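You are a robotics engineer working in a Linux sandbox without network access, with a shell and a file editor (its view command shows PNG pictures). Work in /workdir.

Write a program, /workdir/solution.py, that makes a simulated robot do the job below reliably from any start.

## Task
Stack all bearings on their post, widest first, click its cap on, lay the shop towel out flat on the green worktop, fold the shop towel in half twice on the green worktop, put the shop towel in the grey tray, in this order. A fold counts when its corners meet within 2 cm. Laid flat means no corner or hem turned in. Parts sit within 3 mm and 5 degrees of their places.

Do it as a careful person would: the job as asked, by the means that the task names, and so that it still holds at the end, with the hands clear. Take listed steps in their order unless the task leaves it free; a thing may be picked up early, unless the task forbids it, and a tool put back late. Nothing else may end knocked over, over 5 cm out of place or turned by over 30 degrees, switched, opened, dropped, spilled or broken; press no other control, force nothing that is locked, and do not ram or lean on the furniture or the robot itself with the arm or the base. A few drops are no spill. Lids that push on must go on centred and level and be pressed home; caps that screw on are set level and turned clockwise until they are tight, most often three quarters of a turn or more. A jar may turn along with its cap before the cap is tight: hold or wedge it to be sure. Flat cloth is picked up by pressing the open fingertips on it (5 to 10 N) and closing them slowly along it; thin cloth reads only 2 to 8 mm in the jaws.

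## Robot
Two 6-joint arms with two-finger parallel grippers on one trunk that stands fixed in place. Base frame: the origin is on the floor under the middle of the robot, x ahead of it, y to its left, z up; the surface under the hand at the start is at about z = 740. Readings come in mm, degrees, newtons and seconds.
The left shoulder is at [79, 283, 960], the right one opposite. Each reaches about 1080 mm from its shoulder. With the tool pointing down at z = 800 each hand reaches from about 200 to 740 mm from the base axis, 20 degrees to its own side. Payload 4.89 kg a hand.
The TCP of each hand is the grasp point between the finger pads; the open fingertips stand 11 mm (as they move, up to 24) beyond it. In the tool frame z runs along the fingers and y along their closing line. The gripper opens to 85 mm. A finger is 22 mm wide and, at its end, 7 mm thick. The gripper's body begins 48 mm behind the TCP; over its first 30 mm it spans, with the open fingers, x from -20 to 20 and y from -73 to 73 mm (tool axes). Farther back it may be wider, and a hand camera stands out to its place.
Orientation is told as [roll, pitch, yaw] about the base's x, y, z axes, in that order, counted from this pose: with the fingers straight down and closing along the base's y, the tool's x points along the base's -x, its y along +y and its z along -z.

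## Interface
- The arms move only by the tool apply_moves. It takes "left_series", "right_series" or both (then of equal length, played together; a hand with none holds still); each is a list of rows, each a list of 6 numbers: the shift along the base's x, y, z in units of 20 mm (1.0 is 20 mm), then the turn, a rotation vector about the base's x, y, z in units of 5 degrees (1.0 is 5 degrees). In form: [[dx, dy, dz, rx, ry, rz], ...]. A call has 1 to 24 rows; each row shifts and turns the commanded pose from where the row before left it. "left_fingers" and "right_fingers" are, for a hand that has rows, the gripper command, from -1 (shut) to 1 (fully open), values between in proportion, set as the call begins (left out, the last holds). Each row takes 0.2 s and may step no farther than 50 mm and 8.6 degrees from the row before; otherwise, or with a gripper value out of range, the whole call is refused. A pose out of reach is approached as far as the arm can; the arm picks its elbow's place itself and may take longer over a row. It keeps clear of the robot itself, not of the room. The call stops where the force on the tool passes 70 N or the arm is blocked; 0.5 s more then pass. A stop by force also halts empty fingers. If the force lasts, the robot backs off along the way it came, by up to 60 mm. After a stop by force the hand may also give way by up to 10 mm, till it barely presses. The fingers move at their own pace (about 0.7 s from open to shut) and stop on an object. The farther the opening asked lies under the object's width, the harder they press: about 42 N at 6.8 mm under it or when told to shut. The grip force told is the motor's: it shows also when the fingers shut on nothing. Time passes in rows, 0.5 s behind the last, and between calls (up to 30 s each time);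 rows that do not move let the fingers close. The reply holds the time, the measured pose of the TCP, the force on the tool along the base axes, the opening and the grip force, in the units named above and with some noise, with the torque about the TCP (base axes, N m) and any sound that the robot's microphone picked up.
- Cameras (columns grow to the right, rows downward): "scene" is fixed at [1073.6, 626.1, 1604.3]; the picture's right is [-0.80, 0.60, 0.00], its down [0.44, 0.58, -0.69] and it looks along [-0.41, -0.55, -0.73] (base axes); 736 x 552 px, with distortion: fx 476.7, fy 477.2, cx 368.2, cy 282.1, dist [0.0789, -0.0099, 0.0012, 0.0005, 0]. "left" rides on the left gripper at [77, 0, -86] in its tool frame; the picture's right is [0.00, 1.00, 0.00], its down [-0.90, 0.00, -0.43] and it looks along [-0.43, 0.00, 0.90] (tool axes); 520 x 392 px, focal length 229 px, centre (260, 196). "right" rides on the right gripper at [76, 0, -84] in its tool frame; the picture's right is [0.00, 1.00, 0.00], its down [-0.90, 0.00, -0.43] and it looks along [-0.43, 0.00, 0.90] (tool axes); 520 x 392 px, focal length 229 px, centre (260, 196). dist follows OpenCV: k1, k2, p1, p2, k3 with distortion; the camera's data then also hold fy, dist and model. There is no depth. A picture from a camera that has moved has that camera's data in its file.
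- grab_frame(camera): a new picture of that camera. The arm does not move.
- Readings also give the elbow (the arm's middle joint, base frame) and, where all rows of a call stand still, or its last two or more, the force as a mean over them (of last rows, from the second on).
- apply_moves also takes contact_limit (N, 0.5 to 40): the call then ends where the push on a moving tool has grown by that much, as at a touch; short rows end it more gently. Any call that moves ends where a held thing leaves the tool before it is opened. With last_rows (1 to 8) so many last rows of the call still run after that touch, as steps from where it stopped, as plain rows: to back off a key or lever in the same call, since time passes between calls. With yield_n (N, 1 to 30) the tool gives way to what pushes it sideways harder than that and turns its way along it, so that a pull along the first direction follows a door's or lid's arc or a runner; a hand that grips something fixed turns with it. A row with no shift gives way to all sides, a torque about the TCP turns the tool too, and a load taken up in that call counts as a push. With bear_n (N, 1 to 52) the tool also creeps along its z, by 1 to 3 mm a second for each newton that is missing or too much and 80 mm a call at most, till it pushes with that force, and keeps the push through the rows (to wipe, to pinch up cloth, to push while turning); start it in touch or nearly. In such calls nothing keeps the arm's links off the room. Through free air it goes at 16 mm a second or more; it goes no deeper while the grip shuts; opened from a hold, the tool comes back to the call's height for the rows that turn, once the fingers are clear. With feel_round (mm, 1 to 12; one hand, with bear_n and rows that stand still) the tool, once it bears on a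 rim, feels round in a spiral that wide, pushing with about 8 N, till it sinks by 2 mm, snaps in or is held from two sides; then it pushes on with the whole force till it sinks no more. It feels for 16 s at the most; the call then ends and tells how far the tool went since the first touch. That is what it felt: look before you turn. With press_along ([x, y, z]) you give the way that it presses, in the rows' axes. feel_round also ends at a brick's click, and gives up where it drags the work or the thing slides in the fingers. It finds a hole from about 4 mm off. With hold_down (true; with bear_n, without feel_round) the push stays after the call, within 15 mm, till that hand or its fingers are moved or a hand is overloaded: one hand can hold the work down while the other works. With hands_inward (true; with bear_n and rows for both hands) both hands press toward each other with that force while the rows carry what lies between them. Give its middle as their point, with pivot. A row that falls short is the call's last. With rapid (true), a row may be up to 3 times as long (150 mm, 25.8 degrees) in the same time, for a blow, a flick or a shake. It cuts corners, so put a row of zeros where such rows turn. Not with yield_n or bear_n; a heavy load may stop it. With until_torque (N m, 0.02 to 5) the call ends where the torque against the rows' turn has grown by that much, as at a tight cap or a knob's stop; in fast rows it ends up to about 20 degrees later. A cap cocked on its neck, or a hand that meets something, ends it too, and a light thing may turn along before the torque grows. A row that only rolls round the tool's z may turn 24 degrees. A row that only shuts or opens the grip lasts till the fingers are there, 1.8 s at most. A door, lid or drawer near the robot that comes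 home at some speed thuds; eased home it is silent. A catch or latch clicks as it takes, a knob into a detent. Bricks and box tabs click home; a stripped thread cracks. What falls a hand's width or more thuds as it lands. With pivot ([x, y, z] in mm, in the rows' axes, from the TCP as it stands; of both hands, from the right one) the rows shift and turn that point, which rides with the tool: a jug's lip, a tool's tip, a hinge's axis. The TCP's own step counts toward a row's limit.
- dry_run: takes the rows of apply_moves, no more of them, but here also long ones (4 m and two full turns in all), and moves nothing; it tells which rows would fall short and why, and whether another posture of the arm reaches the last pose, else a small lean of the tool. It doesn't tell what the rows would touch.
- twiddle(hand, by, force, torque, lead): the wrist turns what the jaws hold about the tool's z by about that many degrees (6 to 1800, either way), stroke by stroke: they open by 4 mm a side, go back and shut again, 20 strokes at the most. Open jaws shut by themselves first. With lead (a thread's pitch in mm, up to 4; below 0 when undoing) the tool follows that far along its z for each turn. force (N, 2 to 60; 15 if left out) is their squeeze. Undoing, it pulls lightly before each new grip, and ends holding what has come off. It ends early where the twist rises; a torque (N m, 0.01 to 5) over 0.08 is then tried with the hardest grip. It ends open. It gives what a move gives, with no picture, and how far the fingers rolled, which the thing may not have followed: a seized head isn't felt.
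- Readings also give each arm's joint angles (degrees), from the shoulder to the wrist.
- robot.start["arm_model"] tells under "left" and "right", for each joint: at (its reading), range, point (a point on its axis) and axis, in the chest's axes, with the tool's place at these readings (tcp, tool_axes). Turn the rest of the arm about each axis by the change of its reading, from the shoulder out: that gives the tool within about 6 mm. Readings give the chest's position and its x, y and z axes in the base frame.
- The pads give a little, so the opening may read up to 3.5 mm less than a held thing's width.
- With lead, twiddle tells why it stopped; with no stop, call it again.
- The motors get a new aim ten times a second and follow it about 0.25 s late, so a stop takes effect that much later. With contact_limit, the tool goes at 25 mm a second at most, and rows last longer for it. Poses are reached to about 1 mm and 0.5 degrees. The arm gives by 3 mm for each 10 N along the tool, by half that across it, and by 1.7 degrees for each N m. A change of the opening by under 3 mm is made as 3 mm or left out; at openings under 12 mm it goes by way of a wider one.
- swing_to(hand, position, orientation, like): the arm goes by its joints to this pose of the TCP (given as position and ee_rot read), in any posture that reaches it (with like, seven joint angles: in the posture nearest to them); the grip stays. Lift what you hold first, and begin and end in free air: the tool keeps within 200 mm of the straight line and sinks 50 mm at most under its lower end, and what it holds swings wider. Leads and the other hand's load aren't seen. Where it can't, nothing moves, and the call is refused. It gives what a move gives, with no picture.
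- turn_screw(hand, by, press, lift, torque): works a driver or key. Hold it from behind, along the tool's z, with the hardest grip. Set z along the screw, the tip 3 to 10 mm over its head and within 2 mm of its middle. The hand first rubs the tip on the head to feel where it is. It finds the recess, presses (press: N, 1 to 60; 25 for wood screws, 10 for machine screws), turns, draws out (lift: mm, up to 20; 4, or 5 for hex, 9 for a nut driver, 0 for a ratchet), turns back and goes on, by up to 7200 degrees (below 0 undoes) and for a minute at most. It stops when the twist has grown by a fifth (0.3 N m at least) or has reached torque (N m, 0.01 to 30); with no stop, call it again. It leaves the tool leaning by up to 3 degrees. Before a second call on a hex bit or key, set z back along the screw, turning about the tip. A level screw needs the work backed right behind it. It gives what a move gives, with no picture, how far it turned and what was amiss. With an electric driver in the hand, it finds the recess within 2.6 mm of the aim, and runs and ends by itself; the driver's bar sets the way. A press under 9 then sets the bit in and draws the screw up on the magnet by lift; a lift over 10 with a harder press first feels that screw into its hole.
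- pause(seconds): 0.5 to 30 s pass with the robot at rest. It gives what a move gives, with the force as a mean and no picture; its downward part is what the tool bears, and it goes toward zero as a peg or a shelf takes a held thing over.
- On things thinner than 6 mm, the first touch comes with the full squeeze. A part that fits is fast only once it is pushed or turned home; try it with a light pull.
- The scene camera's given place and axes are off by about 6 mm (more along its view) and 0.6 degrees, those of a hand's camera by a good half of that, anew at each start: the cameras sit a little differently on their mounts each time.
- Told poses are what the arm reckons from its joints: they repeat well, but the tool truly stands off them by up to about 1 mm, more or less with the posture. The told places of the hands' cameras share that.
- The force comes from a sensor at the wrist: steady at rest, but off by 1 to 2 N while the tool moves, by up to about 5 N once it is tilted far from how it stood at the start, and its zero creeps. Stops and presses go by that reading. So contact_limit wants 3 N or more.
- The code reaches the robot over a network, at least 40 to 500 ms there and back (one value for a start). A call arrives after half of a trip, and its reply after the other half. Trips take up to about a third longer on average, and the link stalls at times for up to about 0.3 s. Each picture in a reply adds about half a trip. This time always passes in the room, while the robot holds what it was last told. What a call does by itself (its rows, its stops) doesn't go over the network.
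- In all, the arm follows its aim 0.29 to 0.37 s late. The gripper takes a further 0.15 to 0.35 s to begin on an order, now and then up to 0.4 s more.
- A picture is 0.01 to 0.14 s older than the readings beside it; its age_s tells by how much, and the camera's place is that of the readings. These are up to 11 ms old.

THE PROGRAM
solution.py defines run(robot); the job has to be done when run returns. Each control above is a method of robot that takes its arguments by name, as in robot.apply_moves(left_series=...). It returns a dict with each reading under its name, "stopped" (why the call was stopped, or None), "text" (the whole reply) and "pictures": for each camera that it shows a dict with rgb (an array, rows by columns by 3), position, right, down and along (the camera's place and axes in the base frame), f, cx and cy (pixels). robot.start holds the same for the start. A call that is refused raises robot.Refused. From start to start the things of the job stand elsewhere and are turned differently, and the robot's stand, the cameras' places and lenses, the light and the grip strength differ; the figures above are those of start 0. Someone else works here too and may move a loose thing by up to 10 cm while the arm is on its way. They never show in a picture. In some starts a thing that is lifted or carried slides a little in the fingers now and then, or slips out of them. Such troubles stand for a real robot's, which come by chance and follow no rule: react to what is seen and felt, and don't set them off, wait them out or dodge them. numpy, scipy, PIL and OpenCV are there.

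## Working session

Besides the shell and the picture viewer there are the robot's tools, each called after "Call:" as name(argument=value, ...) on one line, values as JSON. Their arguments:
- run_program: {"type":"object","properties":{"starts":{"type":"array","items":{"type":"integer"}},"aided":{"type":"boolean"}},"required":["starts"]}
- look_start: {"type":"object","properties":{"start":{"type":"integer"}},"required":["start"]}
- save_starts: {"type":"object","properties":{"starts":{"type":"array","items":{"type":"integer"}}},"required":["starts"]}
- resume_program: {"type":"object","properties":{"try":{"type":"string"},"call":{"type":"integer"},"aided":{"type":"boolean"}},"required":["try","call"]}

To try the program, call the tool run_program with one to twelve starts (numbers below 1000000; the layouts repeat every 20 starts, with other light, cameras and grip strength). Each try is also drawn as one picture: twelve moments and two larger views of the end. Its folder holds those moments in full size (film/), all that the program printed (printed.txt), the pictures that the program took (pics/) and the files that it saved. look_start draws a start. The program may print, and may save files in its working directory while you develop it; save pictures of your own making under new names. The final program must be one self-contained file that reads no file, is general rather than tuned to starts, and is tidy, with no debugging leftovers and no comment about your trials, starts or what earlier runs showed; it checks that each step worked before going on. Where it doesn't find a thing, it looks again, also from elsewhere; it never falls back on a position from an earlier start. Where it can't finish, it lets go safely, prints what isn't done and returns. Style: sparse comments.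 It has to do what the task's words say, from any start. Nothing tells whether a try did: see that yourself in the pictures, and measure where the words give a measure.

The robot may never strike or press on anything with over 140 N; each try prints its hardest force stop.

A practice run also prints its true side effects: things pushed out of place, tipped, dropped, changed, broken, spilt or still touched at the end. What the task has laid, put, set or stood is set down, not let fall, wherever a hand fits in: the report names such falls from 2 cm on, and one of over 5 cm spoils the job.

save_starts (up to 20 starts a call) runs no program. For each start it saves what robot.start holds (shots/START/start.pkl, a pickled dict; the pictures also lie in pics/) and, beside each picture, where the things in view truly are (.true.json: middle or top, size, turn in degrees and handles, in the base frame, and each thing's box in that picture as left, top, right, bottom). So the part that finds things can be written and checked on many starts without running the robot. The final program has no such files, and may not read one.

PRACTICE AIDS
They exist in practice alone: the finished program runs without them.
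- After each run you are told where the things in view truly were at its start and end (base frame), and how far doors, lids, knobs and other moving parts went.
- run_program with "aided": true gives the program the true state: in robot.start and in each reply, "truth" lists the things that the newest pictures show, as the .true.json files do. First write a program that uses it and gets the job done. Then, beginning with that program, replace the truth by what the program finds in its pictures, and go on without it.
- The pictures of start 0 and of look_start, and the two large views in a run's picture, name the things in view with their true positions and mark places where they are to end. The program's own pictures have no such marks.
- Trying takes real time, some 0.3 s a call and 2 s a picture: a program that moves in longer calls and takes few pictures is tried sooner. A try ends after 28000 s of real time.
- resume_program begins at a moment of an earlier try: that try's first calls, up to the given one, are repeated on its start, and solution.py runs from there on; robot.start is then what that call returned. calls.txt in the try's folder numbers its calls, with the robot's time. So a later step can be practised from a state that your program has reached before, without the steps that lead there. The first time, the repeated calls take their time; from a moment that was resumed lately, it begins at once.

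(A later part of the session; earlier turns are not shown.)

```bash
cd /workdir; ls runs/002_start10 runs/002_start10/pics; cut -c1-260 runs/002_start10/printed.txt | head -75 | grep -v '^right_\|^left_'; cat runs/002_start10/calls.txt | cut -c1-150 | head
```

```text
runs/002_start10:
calls.txt
film
film.png
pics
printed.txt
solution.py

runs/002_start10/pics:
000_left.json
000_left.png
000_right.json
000_right.png
000_scene.json
000_scene.png
002_left.json
002_left.png
003_right.json
003_right.png
005_left.json
005_left.png
006_right.json
006_right.png
010_left.json
010_left.png
014_left.json
014_left.png
018_left.json
018_left.png
['Refused', 'start']
move 6 rows real 2.2 clock 2.0 None []
clock: 2.0
left joints allow a turn about the tool's z of: [180.0, -160.0]
right joints allow a turn about the tool's z of: [160.0, -180.0]
chest position: [-0.2, 0.1, 960.2]
chest axes: [[1.0, 0.0, 0.0001], [0.0, 1.0, 0.0], [-0.0001, 0.0, 1.0]]
dict_keys(['stopped', 'text', 'clock', 'left_position', 'left_ee_rot', 'left_ft_force', 'left_wrist_torque', 'left_opening', 'left_finger_force', 'left_joint angles', 'left_elbow', 'right_position', 'right_ee_rot', 'right_ft_force', 'right_wrist_torque', 'righ
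1.1035261154174805 taken dict_keys(['stopped', 'text', 'taken', 'truth', 'pictures'])
0.9966974258422852
move 3 rows real 1.8 clock 4.4 None []
move 5 rows real 2.6 clock 7.2 None []
move 2 rows real 1.4 clock 8.5 None []
move 5 rows real 2.1 clock 10.9 None []
move 4 rows real 2.8 clock 12.6 None []
move 3 rows real 1.8 clock 14.6 None []
move 5 rows real 2.3 clock 16.5 None []
move 11 rows real 3.8 clock 20.0 None []
(900, 420, 760) 0.4 every row is in reach ['stopped', 'text', 'every row is in reach', 'truth', 'pictures']
(1000, 420, 760) 0.4 left hand would fall short: row 1 (row 1: joint 3 at its end (1 is at the shoulder); short by 13.0 mm and 0.0 degrees; no clear posture reaches the last pose from here; it does with the tool turned by [21.0, -21.0, 0.0] degrees about the b
(800, 0, 760) 0.4 every row is in reach ['stopped', 'text', 'every row is in reach', 'truth', 'pictures']
(700, -200, 760) 0.4 every row is in reach ['stopped', 'text', 'every row is in reach', 'truth', 'pictures']
(600, -300, 760) 0.5 every row is in reach ['stopped', 'text', 'every row is in reach', 'truth', 'pictures']
(500, -400, 760) 1.3 left hand would fall short: row 1 (row 1: the arm would meet the other arm; short by 15.0 mm and 0.0 degrees; no clear posture reaches the last pose from here; it does with the tool turned by [-30.0, 0.0, 0.0] degrees about the base axes) 
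(300, -200, 760) 0.4 every row is in reach ['stopped', 'text', 'every row is in reach', 'truth', 'pictures']
(250, 100, 760) 0.4 every row is in reach ['stopped', 'text', 'every row is in reach', 'truth', 'pictures']
(200, 300, 760) 0.5 left hand would fall short: row 1 (row 1: the arm would meet the robot's body; short by 104.0 mm and 0.0 degrees; no clear posture reaches the last pose from here; it does with the tool turned by [0.0, 15.0, 0.0] degrees about the base axes
(550, -100, 1300) 0.5 left hand would fall short: row 1 (row 1: joint 3 at its end (1 is at the shoulder); short by 21.0 mm and 0.0 degrees; no clear posture reaches the last pose from here; it does with the tool turned by [-30.0, 0.0, 0.0] degrees about the b
(550, -100, 1500) 0.5 left hand would fall short: row 1 (row 1: joint 3 at its end (1 is at the shoulder); short by 183.0 mm and 0.0 degrees; no clear posture reaches the last pose from here) ['stopped', 'text', 'left hand would fall short', 'truth', 'pictures
pause 5.940871238708496 clock: 29.1
chest position: [-0.1, 0.1, 960.2]
chest axes: [[1.0, 0.0, 0.0], [0.0, 1.0, 0.0], [0.0, 0.0, 1.0]]
1 2.0 s apply_moves
2 2.3 s grab_frame
3 2.8 s grab_frame
4 4.4 s apply_moves
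5 4.7 s grab_frame
6 5.2 s grab_frame
7 7.2 s apply_moves
8 8.5 s apply_moves
9 8.8 s grab_frame
10 10.9 s apply_moves
```

```bash
cd /workdir; cat > dev/mont.py <<'EOF'
import sys,cv2,numpy as np,os
def mont(ims,cols,out,scale=1,labels=None):
    ims=[cv2.resize(i,None,fx=scale,fy=scale,interpolation=cv2.INTER_CUBIC if scale>1 else cv2.INTER_AREA) for i in ims]
    h=max(i.shape[0] for i in ims); w=max(i.shape[1] for i in ims)
    rows=(len(ims)+cols-1)//cols
    M=np.zeros((rows*h,cols*w,3),np.uint8)
    for k,i in enumerate(ims):
        if i.ndim==2: i=cv2.cvtColor(i,cv2.COLOR_GRAY2BGR)
        i=i.copy()
        if labels: cv2.putText(i,labels[k],(4,16),0,0.5,(0,255,255),1,cv2.LINE_AA)
        M[k//cols*h:k//cols*h+i.shape[0],k%cols*w:k%cols*w+i.shape[1]]=i
    cv2.imwrite(out,M)
if __name__=='__main__':
    cols=int(sys.argv[1]); sc=float(sys.argv[2]); fs=sys.argv[3:]
    mont([cv2.imread(f) for f in fs],cols,'/workdir/pics/m.png',sc,[os.path.basename(f)[:-4] for f in fs])
EOF
cd runs/002_start10/pics; python3 /workdir/dev/mont.py 2 1.5 003_right.png 006_right.png 005_left.png 010_left.png 014_left.png 018_left.png
```

```text
(no output)
```

View /workdir/pics/m.png

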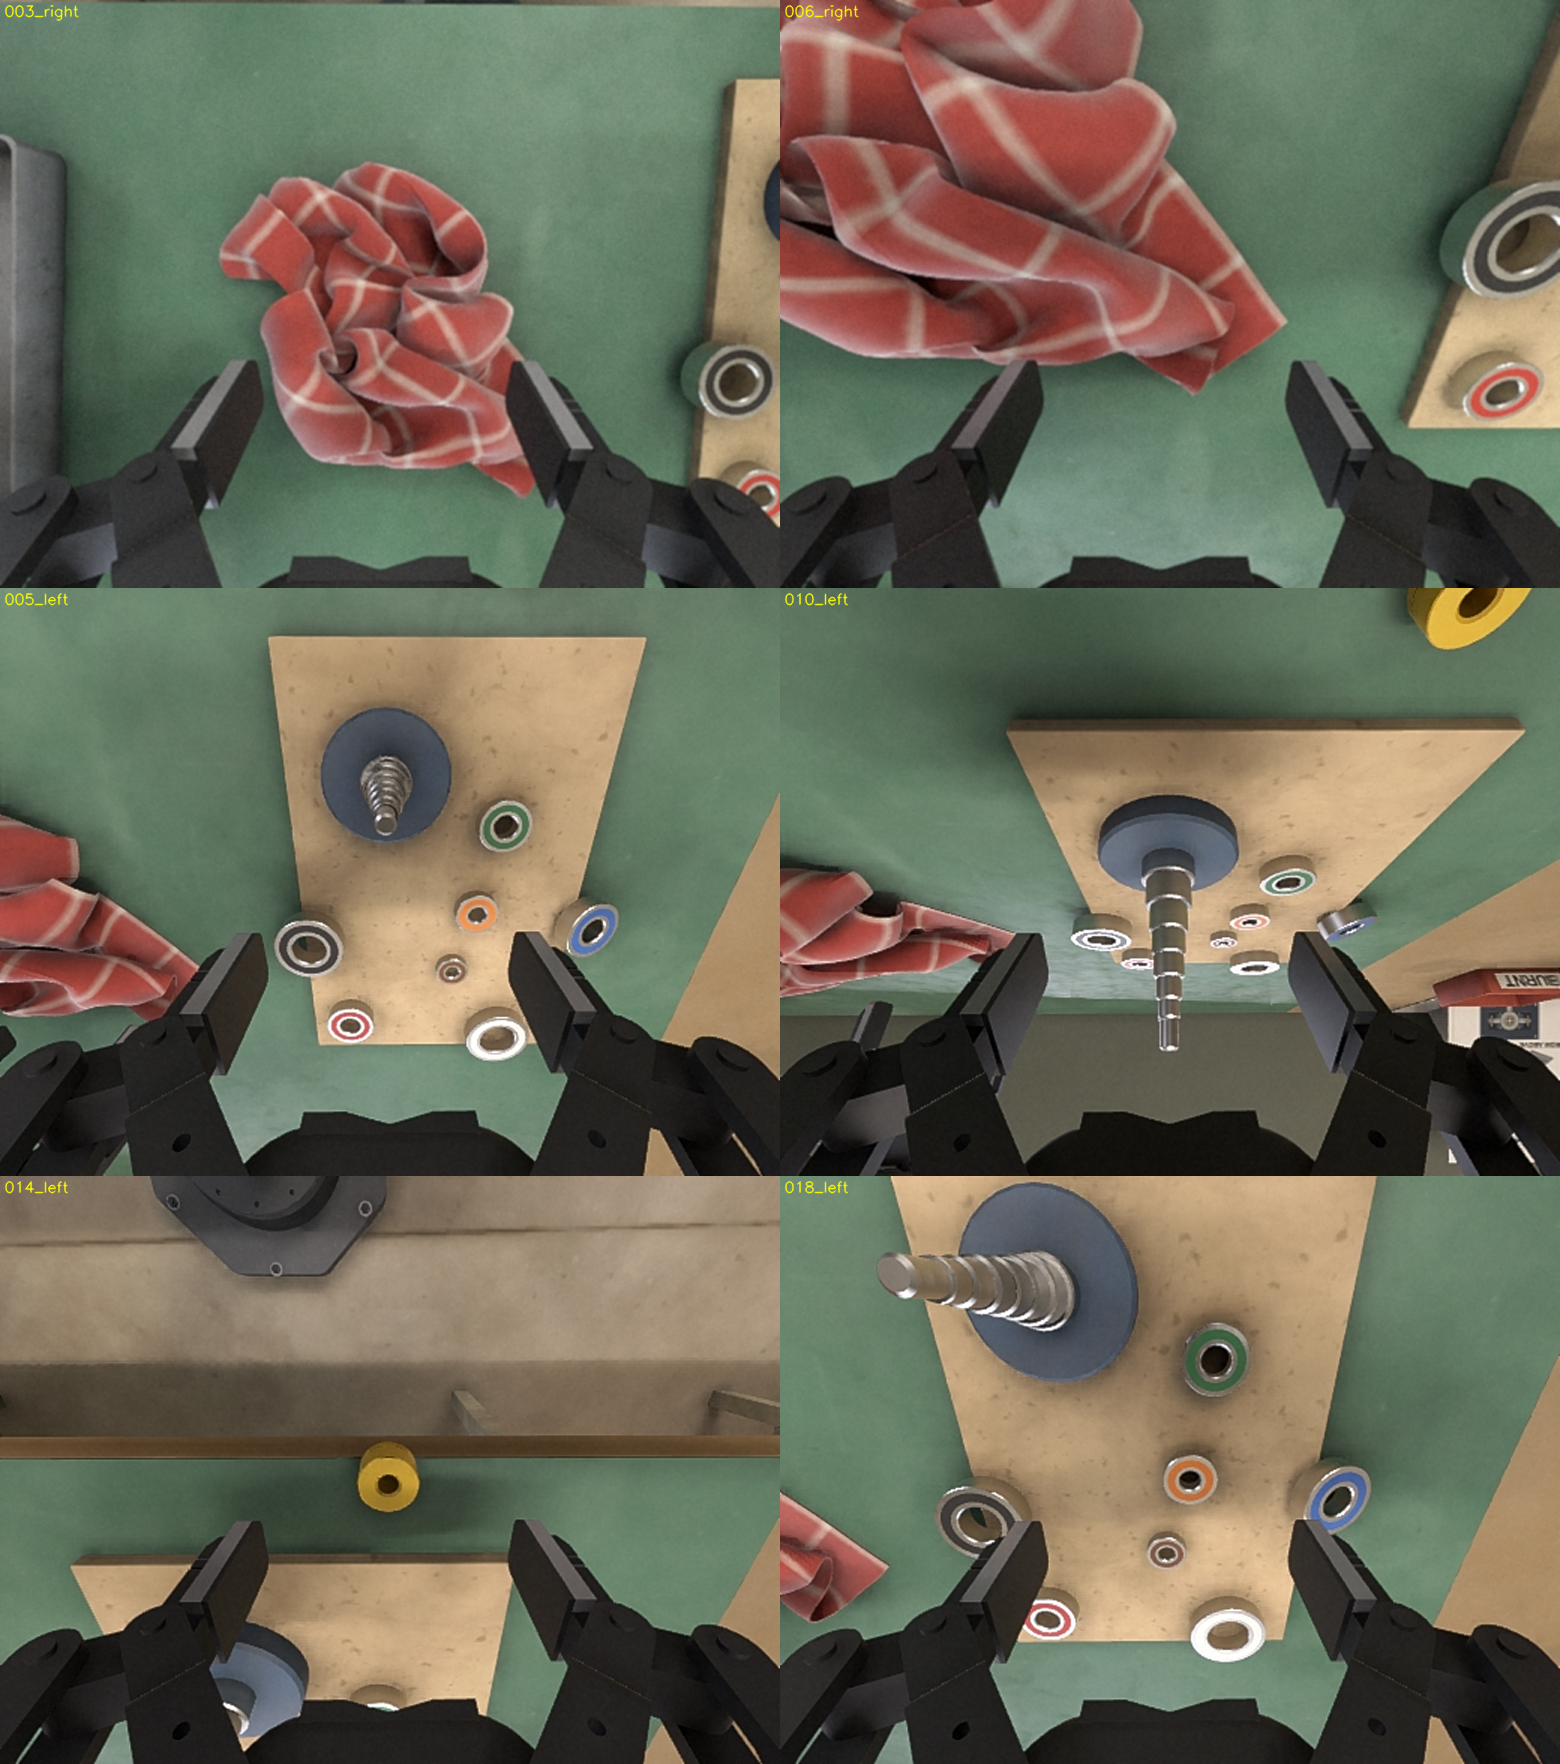

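```bash
cd /workdir && cat > dev/base0.py <<'EOF'
import time, pickle
import numpy as np, cv2
from scipy.spatial.transform import Rotation as Rot
np.set_printoptions(precision=1,suppress=True,linewidth=200)
R0 = np.diag([-1.0, 1.0, -1.0])
def rpy(r=0,p=0,y=0): return Rot.from_euler('xyz',[r,p,y],degrees=True).as_matrix()@R0
def grip(mm): return float(np.clip(mm/42.5-1,-1,1))
class Rig:
    def __init__(s, robot):
        s.robot=robot; s.last=robot.start; s.truth={}
        s.note(robot.start)
    def note(s,r):
        t=r.get('truth') or []
        if isinstance(t,dict): t=t['things']
        for x in t: s.truth[x['name']]=x
    def look(s,c):
        r=s.robot.grab_frame(camera=c); s.note(r); return r['pictures'][c]
    def pose(s,h): return np.array(s.last[h+'_position'],float), rpy(*s.last[h+'_ee_rot'])
    def show(s,tag,hs=('left','right')):
        print(tag,s.last['clock'],s.last['stopped'],*[f"| {h[0]} {s.last[h+'_position']} F{s.last[h+'_ft_force']} o{s.last[h+'_opening']} g{s.last[h+'_finger_force']}" for h in hs])
    def path(s, ways, fingers={}, **kw):
        n=len(next(iter(ways.values())))
        rows={}
        for h,w in ways.items():
            p0,Ra=s.pose(h); rows[h]=[]
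            for p,R in w:
                rows[h].append([float(v) for v in np.r_[(np.array(p)-p0)/20,np.degrees(Rot.from_matrix(R@Ra.T).as_rotvec())/5]]); p0,Ra=np.array(p,float),R
        for i in range(0,n,24):
            args={h+'_series':r[i:i+24] for h,r in rows.items()}
            for h,f in fingers.items(): args[h+'_fingers']=grip(f)
            s.last=s.robot.apply_moves(**args,**kw)
            if s.last['stopped']: break
        return s.last
    def go(s, step=45., turn=8., n=None, fingers={}, **kw):
        goals={h:kw.pop(h) for h in ('left','right') if h in kw}
        d={}
        for h,(p,R) in goals.items():
            p0,Rr=s.pose(h)
            if R is None: R=Rr
            d[h]=(p0,Rr,np.array(p,float)-p0, Rot.from_matrix(R@Rr.T).as_rotvec())
        if n is None: n=max(1,*[int(np.ceil(max(np.linalg.norm(a)/step,np.degrees(np.linalg.norm(b))/turn))) for _,_,a,b in d.values()])
        return s.path({h:[(p0+a*k/n,Rot.from_rotvec(b*k/n).as_matrix()@Rr) for k in range(1,n+1)] for h,(p0,Rr,a,b) in d.items()},fingers,**kw)
    def still(s,fingers,n=1,**kw):
        args={}
        for h,f in fingers.items():
            args[h+'_series']=[[0]*6]*n
            if f is not None: args[h+'_fingers']=grip(f)
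        s.last=s.robot.apply_moves(**args,**kw); return s.last
    def towel(s):
        s.look('scene'); t=s.truth['shop towel']; print('   towel',t['own_corners'],t['lies_open'],t['top_z']); return np.array(t['own_corners'])
EOF
cat dev/base0.py > solution.py; cat >> solution.py <<'EOF'
def pinch(g,h,xy,yaw,width=40,force=7):
    R=rpy(0,0,yaw)
    g.go(**{h:([*xy,830],R)},fingers={h:width})
    g.go(**{h:([*xy,772],R)}); g.show('above',[h])
    g.still({h:None},2,bear_n=force); g.show('bear',[h])
    g.look(h)
    g.still({h:0},4,bear_n=force); g.show('shut',[h])
    g.look(h)
    g.go(**{h:([*xy,800],R)},step=15); g.show('lift',[h])
    g.look(h)
def run(robot):
    g=Rig(robot)
    C=g.towel(); mid=np.array(g.truth['shop towel']['centre'])
    k=int(np.argmax(np.linalg.norm(C[:,:2]-mid[:2],axis=1))); c=C[k]
    u=(mid-c)[:2]; u/=np.linalg.norm(u)
    yaw=(np.degrees(np.arctan2(u[1],u[0]))+90)%180-90
    print(k,c,yaw)
    W=np.array(g.truth['green worktop']['top']) if 'green worktop' in g.truth else None
    g.go(left=([450,450,1050],rpy()))
    pinch(g,'right',c[:2]+u*22,yaw)
    x,y=W[0]-130,W[1]+50
    g.go(right=([x,y,1000],rpy(0,0,0)),step=30); g.show('up'); g.towel()
    g.go(right=([x,y,1270],rpy(0,0,0)),step=30); g.show('up'); g.towel()
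    g.go(left=([x,y+350,1000],rpy(0,-60,-90)))
    g.show('side'); g.look('left');g.towel()
    for a in (60,120):
        g.go(right=([x,y,1270],rpy(0,0,a)),step=30); g.look('left');g.towel()
    g.go(right=([x,y,1270],rpy(0,0,0)),left=([450,450,1050],rpy()))
    g.go(right=([x+120,y,1200],rpy(0,0,0)),step=30)
    g.go(right=([x-260,y,790],rpy(0,0,0)),step=25);g.show('laid'); g.towel()
    g.still({'right':60},2)
    g.go(right=([x-200,y,950],rpy(0,0,0)))
    g.go(right=([x+50,y,1050],rpy(0,20,0)));g.look('right');g.towel()
EOF
```

```text
(no output)
```

Call:
run_program(starts=[1,4,14], aided=true)

```text
start 1: the program ran to its end; ended at 47 s after 32 calls; force stops 0; side effects: none; picture: runs/003_start1/film.png
truly, at the start (base frame, mm): white-sealed bearing middle [695.0, 232.0, 755.0], turned -102.0 degrees; black-sealed bearing middle [604.0, 28.0, 756.0], turned -74.0 degrees; blue-sealed bearing middle [526.0, 245.0, 753.0], turned -24.0 degrees; red-sealed bearing middle [559.0, 122.0, 755.0], turned 10.0 degrees; green-sealed bearing middle [500.0, 171.0, 754.0], turned -156.0 degrees; orange-sealed bearing middle [698.0, 89.0, 754.0], turned -36.0 degrees; brown-sealed bearing middle [681.0, 39.0, 753.0], turned -177.0 degrees; keeper cap middle [386.0, 146.0, 749.0], turned 171.0 degrees; shop towel middle [576.0, -219.0, 758.0], its own corners [[554.0, -201.0, 741.0], [458.0, -262.0, 744.0], [622.0, -320.0, 741.0], [694.0, -107.0, 741.0]], 29% lying open; green worktop top [747.0, -260.0, 740.0], turned -90.0 degrees; grey tray top [513.0, -576.0, 744.0], turned -93.0 degrees; new copper coil middle [708.0, 610.0, 759.0], turned -90.0 degrees; wing nut middle [768.0, 747.0, 867.0], turned -90.0 degrees; red scrap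 tray middle [828.0, 580.0, 757.0], turned -90.0 degrees; bearing post middle [473.0, 90.0, 804.0], turned -90.0 degrees; volute cover middle [754.0, 800.0, 875.0], turned -90.0 degrees
truly, at the end (base frame, mm): white-sealed bearing middle [695.0, 232.0, 755.0], turned -102.0 degrees; black-sealed bearing middle [604.0, 28.0, 756.0], turned -74.0 degrees; blue-sealed bearing middle [526.0, 245.0, 753.0], turned -24.0 degrees; red-sealed bearing middle [559.0, 122.0, 755.0], turned 10.0 degrees; green-sealed bearing middle [500.0, 171.0, 754.0], turned -156.0 degrees; orange-sealed bearing middle [698.0, 89.0, 754.0], turned -36.0 degrees; brown-sealed bearing middle [681.0, 39.0, 753.0], turned -177.0 degrees; keeper cap middle [386.0, 146.0, 749.0], turned 171.0 degrees; shop towel middle [576.0, -219.0, 758.0], its own corners [[554.0, -201.0, 741.0], [458.0, -262.0, 744.0], [622.0, -320.0, 741.0], [694.0, -107.0, 741.0]], 29% lying open; green worktop top [747.0, -260.0, 740.0], turned -90.0 degrees; grey tray top [513.0, -576.0, 744.0], turned -93.0 degrees
   towel [[554.0, -201.0, 741.0], [458.0, -262.0, 744.0], [622.0, -320.0, 741.0], [694.0, -107.0, 741.0]] 0.29 804.0
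3 [ 694. -107.  741.] 43.50566640873345
above 5.7 None | r [678.4, -122.3, 772.2] F[-0.2, 0.1, 0.0] o39.6 g0.1
bear 7.0 None | r [678.9, -122.3, 767.1] F[-0.1, -0.2, 0.6] o39.6 g0.2
shut 9.8 None | r [678.6, -122.3, 765.6] F[-1.6, -0.5, 7.2] o0.0 g22.3
lift 11.7 None | r [677.3, -122.1, 797.0] F[0.4, 0.3, -0.5] o0.0 g22.0
up 14.5 None | l [450.3, 449.7, 1049.9] F[0.0, 0.3, 0.2] o85.2 g0.1 | r [617.5, -210.7, 1000.4] F[0.1, 0.4, 0.0] o0.0 g22.7
   towel [[554.0, -201.0, 741.0], [458.0, -262.0, 744.0], [622.0, -320.0, 741.0], [694.0, -107.0, 741.0]] 0.29 804.0
up 17.6 None | l [450.3, 449.8, 1049.8] F[-0.1, 0.1, 0.2] o85.2 g0.0 | r [616.9, -209.5, 1269.9] F[-0.3, -0.2, 0.0] o0.0 g22.1
   towel [[554.0, -201.0, 741.0], [458.0, -262.0, 744.0], [622.0, -320.0, 741.0], [694.0, -107.0, 741.0]] 0.29 804.0
side 21.8 None | l [616.8, 140.2, 999.4] F[1.0, 1.1, -3.4] o85.2 g0.0 | r [617.1, -209.8, 1270.0] F[-0.1, 0.4, -0.2] o0.0 g22.9
   towel [[554.0, -201.0, 741.0], [458.0, -262.0, 744.0], [622.0, -320.0, 741.0], [694.0, -107.0, 741.0]] 0.29 804.0
   towel [[554.0, -201.0, 741.0], [458.0, -262.0, 744.0], [622.0, -320.0, 741.0], [694.0, -107.0, 741.0]] 0.29 804.0
   towel [[554.0, -201.0, 741.0], [458.0, -262.0, 744.0], [622.0, -320.0, 741.0], [694.0, -107.0, 741.0]] 0.29 804.0
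laid 40.4 None | l [450.2, 450.5, 1050.7] F[-0.1, -0.3, -0.4] o85.2 g0.0 | r [357.2, -209.8, 790.7] F[-0.1, 0.1, 0.3] o0.0 g22.8
   towel [[554.0, -201.0, 741.0], [458.0, -262.0, 744.0], [622.0, -320.0, 741.0], [694.0, -107.0, 741.0]] 0.29 804.0
   towel [[554.0, -201.0, 741.0], [458.0, -262.0, 744.0], [622.0, -320.0, 741.0], [694.0, -107.0, 741.0]] 0.29 804.0

start 4: the program ran to its end; ended at 44 s after 32 calls; force stops 0; side effects: none; picture: runs/003_start4/film.png
truly, at the start (base frame, mm): white-sealed bearing middle [707.0, 297.0, 755.0], turned -76.0 degrees; black-sealed bearing middle [612.0, 143.0, 756.0], turned 31.0 degrees; blue-sealed bearing middle [592.0, 292.0, 756.0], turned -90.0 degrees; red-sealed bearing middle [680.0, 158.0, 755.0], turned -90.0 degrees; green-sealed bearing middle [522.0, 330.0, 754.0], turned 2.0 degrees; orange-sealed bearing middle [686.0, 220.0, 754.0], turned -90.0 degrees; brown-sealed bearing middle [599.0, 229.0, 753.0], turned -147.0 degrees; keeper cap middle [474.0, 269.0, 758.0], turned -70.0 degrees; shop towel middle [598.0, -145.0, 760.0], its own corners [[555.0, -148.0, 741.0], [485.0, -186.0, 741.0], [654.0, -265.0, 745.0], [731.0, -59.0, 741.0]], 30% lying open; green worktop top [747.0, -160.0, 740.0], turned -90.0 degrees; grey tray top [536.0, -504.0, 744.0], turned -100.0 degrees; bearing post middle [473.0, 190.0, 804.0], turned -90.0 degrees; bearing board middle [558.0, 230.0, 744.0], turned -90.0 degrees
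truly, at the end (base frame, mm): white-sealed bearing middle [707.0, 297.0, 755.0], turned -76.0 degrees; black-sealed bearing middle [612.0, 143.0, 756.0], turned 31.0 degrees; blue-sealed bearing middle [592.0, 292.0, 756.0], turned -90.0 degrees; red-sealed bearing middle [680.0, 158.0, 755.0], turned -90.0 degrees; green-sealed bearing middle [522.0, 330.0, 754.0], turned 2.0 degrees; orange-sealed bearing middle [686.0, 220.0, 754.0], turned -90.0 degrees; brown-sealed bearing middle [599.0, 229.0, 753.0], turned -147.0 degrees; keeper cap middle [474.0, 269.0, 758.0], turned -70.0 degrees; shop towel middle [598.0, -145.0, 760.0], its own corners [[555.0, -148.0, 741.0], [485.0, -186.0, 741.0], [654.0, -265.0, 745.0], [731.0, -59.0, 741.0]], 30% lying open; green worktop top [747.0, -160.0, 740.0], turned -90.0 degrees; grey tray top [536.0, -504.0, 744.0], turned -100.0 degrees; bearing post middle [473.0, 190.0, 804.0], turned -90.0 degrees; bearing board middle [558.0, 230.0, 744.0], turned -90.0 degrees
   towel [[555.0, -148.0, 741.0], [485.0, -186.0, 741.0], [654.0, -265.0, 745.0], [731.0, -59.0, 741.0]] 0.3 807.0
3 [731. -59. 741.] 32.887377074015006
above 4.9 None | r [712.7, -70.3, 772.5] F[0.4, 0.5, 0.2] o39.5 g0.1
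bear 6.1 None | r [712.6, -70.3, 767.1] F[-0.2, -0.4, 0.5] o39.5 g0.1
shut 8.4 None | r [712.6, -70.4, 764.7] F[-2.2, -0.8, 9.0] o0.0 g27.1
lift 10.2 None | r [712.2, -71.1, 795.9] F[-0.9, -0.3, -0.8] o0.0 g27.0
up 12.9 None | l [449.4, 449.5, 1050.4] F[0.3, -0.6, 0.2] o85.0 g0.1 | r [617.4, -110.8, 1000.1] F[0.5, -0.4, 0.1] o0.0 g27.4
   towel [[555.0, -148.0, 741.0], [485.0, -186.0, 741.0], [654.0, -265.0, 745.0], [731.0, -59.0, 741.0]] 0.3 807.0
up 15.9 None | l [449.6, 449.6, 1050.4] F[0.3, -0.4, -0.2] o85.0 g0.1 | r [617.2, -109.2, 1269.7] F[0.2, -0.3, -1.0] o0.0 g27.4
   towel [[555.0, -148.0, 741.0], [485.0, -186.0, 741.0], [654.0, -265.0, 745.0], [731.0, -59.0, 741.0]] 0.3 807.0
side 19.9 None | l [618.0, 239.9, 999.5] F[-2.0, -0.3, 1.0] o85.0 g0.1 | r [617.1, -109.2, 1269.9] F[0.3, -0.6, -0.4] o0.0 g27.0
   towel [[555.0, -148.0, 741.0], [485.0, -186.0, 741.0], [654.0, -265.0, 745.0], [731.0, -59.0, 741.0]] 0.3 807.0
   towel [[555.0, -148.0, 741.0], [485.0, -186.0, 741.0], [654.0, -265.0, 745.0], [731.0, -59.0, 741.0]] 0.3 807.0
   towel [[555.0, -148.0, 741.0], [485.0, -186.0, 741.0], [654.0, -265.0, 745.0], [731.0, -59.0, 741.0]] 0.3 807.0
laid 37.7 None | l [449.9, 449.8, 1050.8] F[0.0, -0.7, 0.2] o85.0 g0.1 | r [357.4, -110.0, 790.8] F[0.2, -0.4, 1.3] o0.0 g27.6
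   towel [[555.0, -148.0, 741.0], [485.0, -186.0, 741.0], [654.0, -265.0, 745.0], [731.0, -59.0, 741.0]] 0.3 807.0
   towel [[555.0, -148.0, 741.0], [485.0, -186.0, 741.0], [654.0, -265.0, 745.0], [731.0, -59.0, 741.0]] 0.3 807.0

start 14: the program ran to its end; ended at 52 s after 32 calls; force stops 0; side effects: none; picture: runs/003_start14/film.png
truly, at the start (base frame, mm): white-sealed bearing middle [676.0, 240.0, 755.0], turned -90.0 degrees; black-sealed bearing middle [586.0, 80.0, 756.0], turned -175.0 degrees; blue-sealed bearing middle [574.0, 268.0, 756.0], turned -72.0 degrees; red-sealed bearing middle [578.0, 157.0, 755.0], turned -94.0 degrees; green-sealed bearing middle [493.0, 278.0, 754.0], turned 44.0 degrees; orange-sealed bearing middle [686.0, 170.0, 754.0], turned -90.0 degrees; brown-sealed bearing middle [666.0, 94.0, 753.0], turned -98.0 degrees; keeper cap middle [402.0, 276.0, 758.0], turned 2.0 degrees; shop towel middle [676.0, -160.0, 758.0], its own corners [[638.0, -149.0, 742.0], [572.0, -229.0, 745.0], [737.0, -222.0, 741.0], [782.0, -19.0, 741.0]], 30% lying open; green worktop top [747.0, -210.0, 740.0], turned -90.0 degrees; grey tray top [596.0, -585.0, 744.0], turned -96.0 degrees; new copper coil middle [708.0, 660.0, 759.0], turned -90.0 degrees; bearing board middle [558.0, 180.0, 744.0], turned -90.0 degrees; red scrap tray middle [828.0, 630.0, 757.0], turned -90.0 degrees; wing nut middle [768.0, 797.0, 867.0], turned -90.0 degrees; bearing post middle [473.0, 140.0, 804.0], turned -90.0 degrees
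truly, at the end (base frame, mm): white-sealed bearing middle [676.0, 240.0, 755.0], turned -90.0 degrees; black-sealed bearing middle [586.0, 80.0, 756.0], turned -175.0 degrees; blue-sealed bearing middle [574.0, 268.0, 756.0], turned -72.0 degrees; red-sealed bearing middle [578.0, 157.0, 755.0], turned -94.0 degrees; green-sealed bearing middle [493.0, 278.0, 754.0], turned 44.0 degrees; orange-sealed bearing middle [686.0, 170.0, 754.0], turned -90.0 degrees; brown-sealed bearing middle [666.0, 94.0, 753.0], turned -98.0 degrees; keeper cap middle [402.0, 276.0, 758.0], turned 2.0 degrees; shop towel middle [676.0, -160.0, 758.0], its own corners [[638.0, -149.0, 742.0], [572.0, -229.0, 745.0], [737.0, -222.0, 741.0], [780.0, -17.0, 741.0]], 30% lying open; green worktop top [747.0, -210.0, 740.0], turned -90.0 degrees; grey tray top [596.0, -585.0, 744.0], turned -96.0 degrees; bearing post middle [473.0, 140.0, 804.0], turned -90.0 degrees; bearing board middle [558.0, 180.0, 744.0], turned -90.0 degrees
   towel [[638.0, -149.0, 742.0], [572.0, -229.0, 745.0], [737.0, -222.0, 741.0], [782.0, -19.0, 741.0]] 0.3 801.0
3 [782. -19. 741.] 53.065141180729256
above 6.1 None | r [769.0, -36.6, 772.0] F[0.0, -0.6, 0.6] o40.0 g0.1
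bear 7.5 None | r [768.9, -36.5, 766.4] F[-0.7, -0.3, 0.6] o40.0 g0.2
shut 10.7 None | r [769.2, -36.7, 765.5] F[-2.1, -1.2, 6.7] o0.0 g32.7
lift 12.9 None | r [768.6, -37.1, 796.9] F[0.2, -0.2, -0.4] o0.0 g32.7
up 16.4 None | l [450.0, 449.9, 1049.4] F[0.1, -0.2, 0.2] o85.2 g0.1 | r [616.1, -159.9, 1000.0] F[0.0, -0.1, 0.2] o0.0 g32.9
   towel [[638.0, -149.0, 742.0], [572.0, -229.0, 745.0], [737.0, -222.0, 741.0], [780.0, -17.0, 741.0]] 0.3 801.0
up 20.0 None | l [449.9, 450.1, 1049.4] F[0.4, -0.2, 0.3] o85.2 g0.0 | r [617.3, -159.8, 1269.6] F[-0.1, -0.1, -0.6] o0.0 g33.6
   towel [[638.0, -149.0, 742.0], [572.0, -229.0, 745.0], [737.0, -222.0, 741.0], [780.0, -17.0, 741.0]] 0.3 801.0
side 24.3 None | l [616.5, 188.9, 1000.3] F[-1.5, 0.4, 0.0] o85.2 g0.1 | r [617.3, -159.8, 1269.6] F[0.1, -0.5, 0.0] o0.0 g33.0
   towel [[638.0, -149.0, 742.0], [572.0, -229.0, 745.0], [737.0, -222.0, 741.0], [780.0, -17.0, 741.0]] 0.3 801.0
   towel [[638.0, -149.0, 742.0], [572.0, -229.0, 745.0], [737.0, -222.0, 741.0], [780.0, -17.0, 741.0]] 0.3 801.0
   towel [[638.0, -149.0, 742.0], [572.0, -229.0, 745.0], [737.0, -222.0, 741.0], [780.0, -17.0, 741.0]] 0.3 801.0
laid 44.6 None | l [449.7, 450.2, 1050.1] F[0.3, -0.7, -0.4] o85.2 g0.0 | r [357.2, -160.3, 788.9] F[0.2, -0.1, 0.4] o0.0 g33.3
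   towel [[638.0, -149.0, 742.0], [572.0, -229.0, 745.0], [737.0, -222.0, 741.0], [780.0, -17.0, 741.0]] 0.3 801.0
   towel [[638.0, -149.0, 742.0], [572.0, -229.0, 745.0], [737.0, -222.0, 741.0], [780.0, -17.0, 741.0]] 0.3 801.0
```

```bash
cd /workdir; ls runs; cat runs/003*/printed.txt
```

```text
002_start10
003_start1
003_start14
003_start4
   towel [[554.0, -201.0, 741.0], [458.0, -262.0, 744.0], [622.0, -320.0, 741.0], [694.0, -107.0, 741.0]] 0.29 804.0
3 [ 694. -107.  741.] 43.50566640873345
above 5.7 None | r [678.4, -122.3, 772.2] F[-0.2, 0.1, 0.0] o39.6 g0.1
bear 7.0 None | r [678.9, -122.3, 767.1] F[-0.1, -0.2, 0.6] o39.6 g0.2
shut 9.8 None | r [678.6, -122.3, 765.6] F[-1.6, -0.5, 7.2] o0.0 g22.3
lift 11.7 None | r [677.3, -122.1, 797.0] F[0.4, 0.3, -0.5] o0.0 g22.0
up 14.5 None | l [450.3, 449.7, 1049.9] F[0.0, 0.3, 0.2] o85.2 g0.1 | r [617.5, -210.7, 1000.4] F[0.1, 0.4, 0.0] o0.0 g22.7
   towel [[554.0, -201.0, 741.0], [458.0, -262.0, 744.0], [622.0, -320.0, 741.0], [694.0, -107.0, 741.0]] 0.29 804.0
up 17.6 None | l [450.3, 449.8, 1049.8] F[-0.1, 0.1, 0.2] o85.2 g0.0 | r [616.9, -209.5, 1269.9] F[-0.3, -0.2, 0.0] o0.0 g22.1
   towel [[554.0, -201.0, 741.0], [458.0, -262.0, 744.0], [622.0, -320.0, 741.0], [694.0, -107.0, 741.0]] 0.29 804.0
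side 21.8 None | l [616.8, 140.2, 999.4] F[1.0, 1.1, -3.4] o85.2 g0.0 | r [617.1, -209.8, 1270.0] F[-0.1, 0.4, -0.2] o0.0 g22.9
   towel [[554.0, -201.0, 741.0], [458.0, -262.0, 744.0], [622.0, -320.0, 741.0], [694.0, -107.0, 741.0]] 0.29 804.0
   towel [[554.0, -201.0, 741.0], [458.0, -262.0, 744.0], [622.0, -320.0, 741.0], [694.0, -107.0, 741.0]] 0.29 804.0
   towel [[554.0, -201.0, 741.0], [458.0, -262.0, 744.0], [622.0, -320.0, 741.0], [694.0, -107.0, 741.0]] 0.29 804.0
laid 40.4 None | l [450.2, 450.5, 1050.7] F[-0.1, -0.3, -0.4] o85.2 g0.0 | r [357.2, -209.8, 790.7] F[-0.1, 0.1, 0.3] o0.0 g22.8
   towel [[554.0, -201.0, 741.0], [458.0, -262.0, 744.0], [622.0, -320.0, 741.0], [694.0, -107.0, 741.0]] 0.29 804.0
   towel [[554.0, -201.0, 741.0], [458.0, -262.0, 744.0], [622.0, -320.0, 741.0], [694.0, -107.0, 741.0]] 0.29 804.0
   towel [[638.0, -149.0, 742.0], [572.0, -229.0, 745.0], [737.0, -222.0, 741.0], [782.0, -19.0, 741.0]] 0.3 801.0
3 [782. -19. 741.] 53.065141180729256
above 6.1 None | r [769.0, -36.6, 772.0] F[0.0, -0.6, 0.6] o40.0 g0.1
bear 7.5 None | r [768.9, -36.5, 766.4] F[-0.7, -0.3, 0.6] o40.0 g0.2
shut 10.7 None | r [769.2, -36.7, 765.5] F[-2.1, -1.2, 6.7] o0.0 g32.7
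lift 12.9 None | r [768.6, -37.1, 796.9] F[0.2, -0.2, -0.4] o0.0 g32.7
up 16.4 None | l [450.0, 449.9, 1049.4] F[0.1, -0.2, 0.2] o85.2 g0.1 | r [616.1, -159.9, 1000.0] F[0.0, -0.1, 0.2] o0.0 g32.9
   towel [[638.0, -149.0, 742.0], [572.0, -229.0, 745.0], [737.0, -222.0, 741.0], [780.0, -17.0, 741.0]] 0.3 801.0
up 20.0 None | l [449.9, 450.1, 1049.4] F[0.4, -0.2, 0.3] o85.2 g0.0 | r [617.3, -159.8, 1269.6] F[-0.1, -0.1, -0.6] o0.0 g33.6
   towel [[638.0, -149.0, 742.0], [572.0, -229.0, 745.0], [737.0, -222.0, 741.0], [780.0, -17.0, 741.0]] 0.3 801.0
side 24.3 None | l [616.5, 188.9, 1000.3] F[-1.5, 0.4, 0.0] o85.2 g0.1 | r [617.3, -159.8, 1269.6] F[0.1, -0.5, 0.0] o0.0 g33.0
   towel [[638.0, -149.0, 742.0], [572.0, -229.0, 745.0], [737.0, -222.0, 741.0], [780.0, -17.0, 741.0]] 0.3 801.0
   towel [[638.0, -149.0, 742.0], [572.0, -229.0, 745.0], [737.0, -222.0, 741.0], [780.0, -17.0, 741.0]] 0.3 801.0
   towel [[638.0, -149.0, 742.0], [572.0, -229.0, 745.0], [737.0, -222.0, 741.0], [780.0, -17.0, 741.0]] 0.3 801.0
laid 44.6 None | l [449.7, 450.2, 1050.1] F[0.3, -0.7, -0.4] o85.2 g0.0 | r [357.2, -160.3, 788.9] F[0.2, -0.1, 0.4] o0.0 g33.3
   towel [[638.0, -149.0, 742.0], [572.0, -229.0, 745.0], [737.0, -222.0, 741.0], [780.0, -17.0, 741.0]] 0.3 801.0
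   towel [[638.0, -149.0, 742.0], [572.0, -229.0, 745.0], [737.0, -222.0, 741.0], [780.0, -17.0, 741.0]] 0.3 801.0
   towel [[555.0, -148.0, 741.0], [485.0, -186.0, 741.0], [654.0, -265.0, 745.0], [731.0, -59.0, 741.0]] 0.3 807.0
3 [731. -59. 741.] 32.887377074015006
above 4.9 None | r [712.7, -70.3, 772.5] F[0.4, 0.5, 0.2] o39.5 g0.1
bear 6.1 None | r [712.6, -70.3, 767.1] F[-0.2, -0.4, 0.5] o39.5 g0.1
shut 8.4 None | r [712.6, -70.4, 764.7] F[-2.2, -0.8, 9.0] o0.0 g27.1
lift 10.2 None | r [712.2, -71.1, 795.9] F[-0.9, -0.3, -0.8] o0.0 g27.0
up 12.9 None | l [449.4, 449.5, 1050.4] F[0.3, -0.6, 0.2] o85.0 g0.1 | r [617.4, -110.8, 1000.1] F[0.5, -0.4, 0.1] o0.0 g27.4
   towel [[555.0, -148.0, 741.0], [485.0, -186.0, 741.0], [654.0, -265.0, 745.0], [731.0, -59.0, 741.0]] 0.3 807.0
up 15.9 None | l [449.6, 449.6, 1050.4] F[0.3, -0.4, -0.2] o85.0 g0.1 | r [617.2, -109.2, 1269.7] F[0.2, -0.3, -1.0] o0.0 g27.4
   towel [[555.0, -148.0, 741.0], [485.0, -186.0, 741.0], [654.0, -265.0, 745.0], [731.0, -59.0, 741.0]] 0.3 807.0
side 19.9 None | l [618.0, 239.9, 999.5] F[-2.0, -0.3, 1.0] o85.0 g0.1 | r [617.1, -109.2, 1269.9] F[0.3, -0.6, -0.4] o0.0 g27.0
   towel [[555.0, -148.0, 741.0], [485.0, -186.0, 741.0], [654.0, -265.0, 745.0], [731.0, -59.0, 741.0]] 0.3 807.0
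   towel [[555.0, -148.0, 741.0], [485.0, -186.0, 741.0], [654.0, -265.0, 745.0], [731.0, -59.0, 741.0]] 0.3 807.0
   towel [[555.0, -148.0, 741.0], [485.0, -186.0, 741.0], [654.0, -265.0, 745.0], [731.0, -59.0, 741.0]] 0.3 807.0
laid 37.7 None | l [449.9, 449.8, 1050.8] F[0.0, -0.7, 0.2] o85.0 g0.1 | r [357.4, -110.0, 790.8] F[0.2, -0.4, 1.3] o0.0 g27.6
   towel [[555.0, -148.0, 741.0], [485.0, -186.0, 741.0], [654.0, -265.0, 745.0], [731.0, -59.0, 741.0]] 0.3 807.0
   towel [[555.0, -148.0, 741.0], [485.0, -186.0, 741.0], [654.0, -265.0, 745.0], [731.0, -59.0, 741.0]] 0.3 807.0
```

```bash
cd /workdir && sed -i '2i import builtins\ndef print(*a):\n    with open("log.txt","a") as f: builtins.print(*a,file=f)' dev/base0.py
cat dev/base0.py > solution.py; cat >> solution.py <<'EOF'
def pinch(g,h,xy,yaw,width=40,force=7):
    R=rpy(0,0,yaw)
    g.go(**{h:([*xy,830],R)},fingers={h:width})
    g.go(**{h:([*xy,768],R)}); g.show('above',[h])
    g.still({h:None},8,bear_n=force); g.show('bear',[h])
    g.look(h)
    g.still({h:0},5,bear_n=force); g.show('shut',[h])
    g.look(h)
    g.go(**{h:([*xy,800],R)},step=15); g.show('lift',[h])
    g.look(h)
def run(robot):
    print(time.time())
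    g=Rig(robot)
    C=g.towel(); mid=np.array(g.truth['shop towel']['centre'])
    k=int(np.argmax(np.linalg.norm(C[:,:2]-mid[:2],axis=1))); c=C[k]
    u=(mid-c)[:2]; u/=np.linalg.norm(u)
    yaw=(np.degrees(np.arctan2(u[1],u[0]))+90)%180-90
    W=np.array(g.truth['green worktop']['top']) if 'green worktop' in g.truth else None
    g.go(left=([450,450,1050],rpy()))
    pinch(g,'right',c[:2]+u*25,yaw)
    if g.last['right_opening']<0.5:
        pinch(g,'right',c[:2]+u*40,yaw,60)
    if g.last['right_opening']<0.5: return
    x,y=W[0]-130,W[1]+50
    g.go(right=([x,y,1000],rpy(0,0,0)),step=30); g.show('up'); g.towel()
    g.go(right=([x,y,1270],rpy(0,0,0)),step=30); g.show('up'); g.towel()
    g.go(left=([x,y+350,1000],rpy(0,-60,-90)))
    g.show('side'); g.look('left');g.towel()
    for a in (60,120):
        g.go(right=([x,y,1270],rpy(0,0,a)),step=30); g.look('left');g.towel()
    g.go(right=([x,y,1270],rpy(0,0,0)),left=([450,450,1050],rpy()))
    g.go(right=([x+120,y,1200],rpy(0,0,0)),step=30)
    g.go(right=([x-260,y,790],rpy(0,0,0)),step=25);g.show('laid'); g.towel()
    g.still({'right':60},2)
    g.go(right=([x-200,y,950],rpy(0,0,0)))
    g.go(right=([x+50,y,1050],rpy(0,20,0)));g.look('right');g.towel()
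    print(time.time())
EOF
```

```text
(no output)
```

Call:
run_program(starts=[1,4], aided=true)

```text
start 1: the program ran to its end; ended at 50 s after 32 calls; force stops 0; side effects: none; picture: runs/004_start1/film.png
truly, at the start (base frame, mm): white-sealed bearing middle [695.0, 232.0, 755.0], turned -102.0 degrees; black-sealed bearing middle [604.0, 28.0, 756.0], turned -74.0 degrees; blue-sealed bearing middle [526.0, 245.0, 753.0], turned -24.0 degrees; red-sealed bearing middle [559.0, 122.0, 755.0], turned 10.0 degrees; green-sealed bearing middle [500.0, 171.0, 754.0], turned -156.0 degrees; orange-sealed bearing middle [698.0, 89.0, 754.0], turned -36.0 degrees; brown-sealed bearing middle [681.0, 39.0, 753.0], turned -177.0 degrees; keeper cap middle [386.0, 146.0, 749.0], turned 171.0 degrees; shop towel middle [576.0, -219.0, 758.0], its own corners [[554.0, -201.0, 741.0], [458.0, -262.0, 744.0], [622.0, -320.0, 741.0], [694.0, -107.0, 741.0]], 29% lying open; green worktop top [747.0, -260.0, 740.0], turned -90.0 degrees; grey tray top [513.0, -576.0, 744.0], turned -93.0 degrees; new copper coil middle [708.0, 610.0, 759.0], turned -90.0 degrees; wing nut middle [768.0, 747.0, 867.0], turned -90.0 degrees; red scrap tray middle [828.0, 580.0, 757.0], turned -90.0 degrees; bearing post middle [473.0, 90.0, 804.0], turned -90.0 degrees; volute cover middle [754.0, 800.0, 875.0], turned -90.0 degrees
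truly, at the end (base frame, mm): white-sealed bearing middle [695.0, 232.0, 755.0], turned -102.0 degrees; black-sealed bearing middle [604.0, 28.0, 756.0], turned -74.0 degrees; blue-sealed bearing middle [526.0, 245.0, 753.0], turned -24.0 degrees; red-sealed bearing middle [559.0, 122.0, 755.0], turned 10.0 degrees; green-sealed bearing middle [500.0, 171.0, 754.0], turned -156.0 degrees; orange-sealed bearing middle [698.0, 89.0, 754.0], turned -36.0 degrees; brown-sealed bearing middle [681.0, 39.0, 753.0], turned -177.0 degrees; keeper cap middle [386.0, 146.0, 749.0], turned 171.0 degrees; shop towel middle [562.0, -207.0, 753.0], its own corners [[681.0, -165.0, 763.0], [519.0, -208.0, 741.0], [653.0, -208.0, 741.0], [368.0, -209.0, 771.0]], 34% lying open; green worktop top [747.0, -260.0, 740.0], turned -90.0 degrees; grey tray top [513.0, -576.0, 744.0], turned -93.0 degrees

start 4: the program ran to its end; ended at 51 s after 32 calls; force stops 0; side effects: none; picture: runs/004_start4/film.png
truly, at the start (base frame, mm): white-sealed bearing middle [707.0, 297.0, 755.0], turned -76.0 degrees; black-sealed bearing middle [612.0, 143.0, 756.0], turned 31.0 degrees; blue-sealed bearing middle [592.0, 292.0, 756.0], turned -90.0 degrees; red-sealed bearing middle [680.0, 158.0, 755.0], turned -90.0 degrees; green-sealed bearing middle [522.0, 330.0, 754.0], turned 2.0 degrees; orange-sealed bearing middle [686.0, 220.0, 754.0], turned -90.0 degrees; brown-sealed bearing middle [599.0, 229.0, 753.0], turned -147.0 degrees; keeper cap middle [474.0, 269.0, 758.0], turned -70.0 degrees; shop towel middle [598.0, -145.0, 760.0], its own corners [[555.0, -148.0, 741.0], [485.0, -186.0, 741.0], [654.0, -265.0, 745.0], [731.0, -59.0, 741.0]],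 30% lying open; green worktop top [747.0, -160.0, 740.0], turned -90.0 degrees; grey tray top [536.0, -504.0, 744.0], turned -100.0 degrees; bearing post middle [473.0, 190.0, 804.0], turned -90.0 degrees; bearing board middle [558.0, 230.0, 744.0], turned -90.0 degrees
truly, at the end (base frame, mm): white-sealed bearing middle [707.0, 297.0, 755.0], turned -76.0 degrees; black-sealed bearing middle [612.0, 143.0, 756.0], turned 31.0 degrees; blue-sealed bearing middle [592.0, 292.0, 756.0], turned -90.0 degrees; red-sealed bearing middle [680.0, 158.0, 755.0], turned -90.0 degrees; green-sealed bearing middle [522.0, 330.0, 754.0], turned 2.0 degrees; orange-sealed bearing middle [686.0, 220.0, 754.0], turned -90.0 degrees; brown-sealed bearing middle [599.0, 229.0, 753.0], turned -147.0 degrees; keeper cap middle [474.0, 269.0, 758.0], turned -70.0 degrees; shop towel middle [593.0, -133.0, 758.0], its own corners [[681.0, -182.0, 744.0], [575.0, -184.0, 742.0], [696.0, -47.0, 741.0], [360.0, -97.0, 756.0]], 25% lying open; green worktop top [747.0, -160.0, 740.0], turned -90.0 degrees; grey tray top [536.0, -504.0, 744.0], turned -100.0 degrees; bearing post middle [473.0, 190.0, 804.0], turned -90.0 degrees; bearing board middle [558.0, 230.0, 744.0], turned -90.0 degrees
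```

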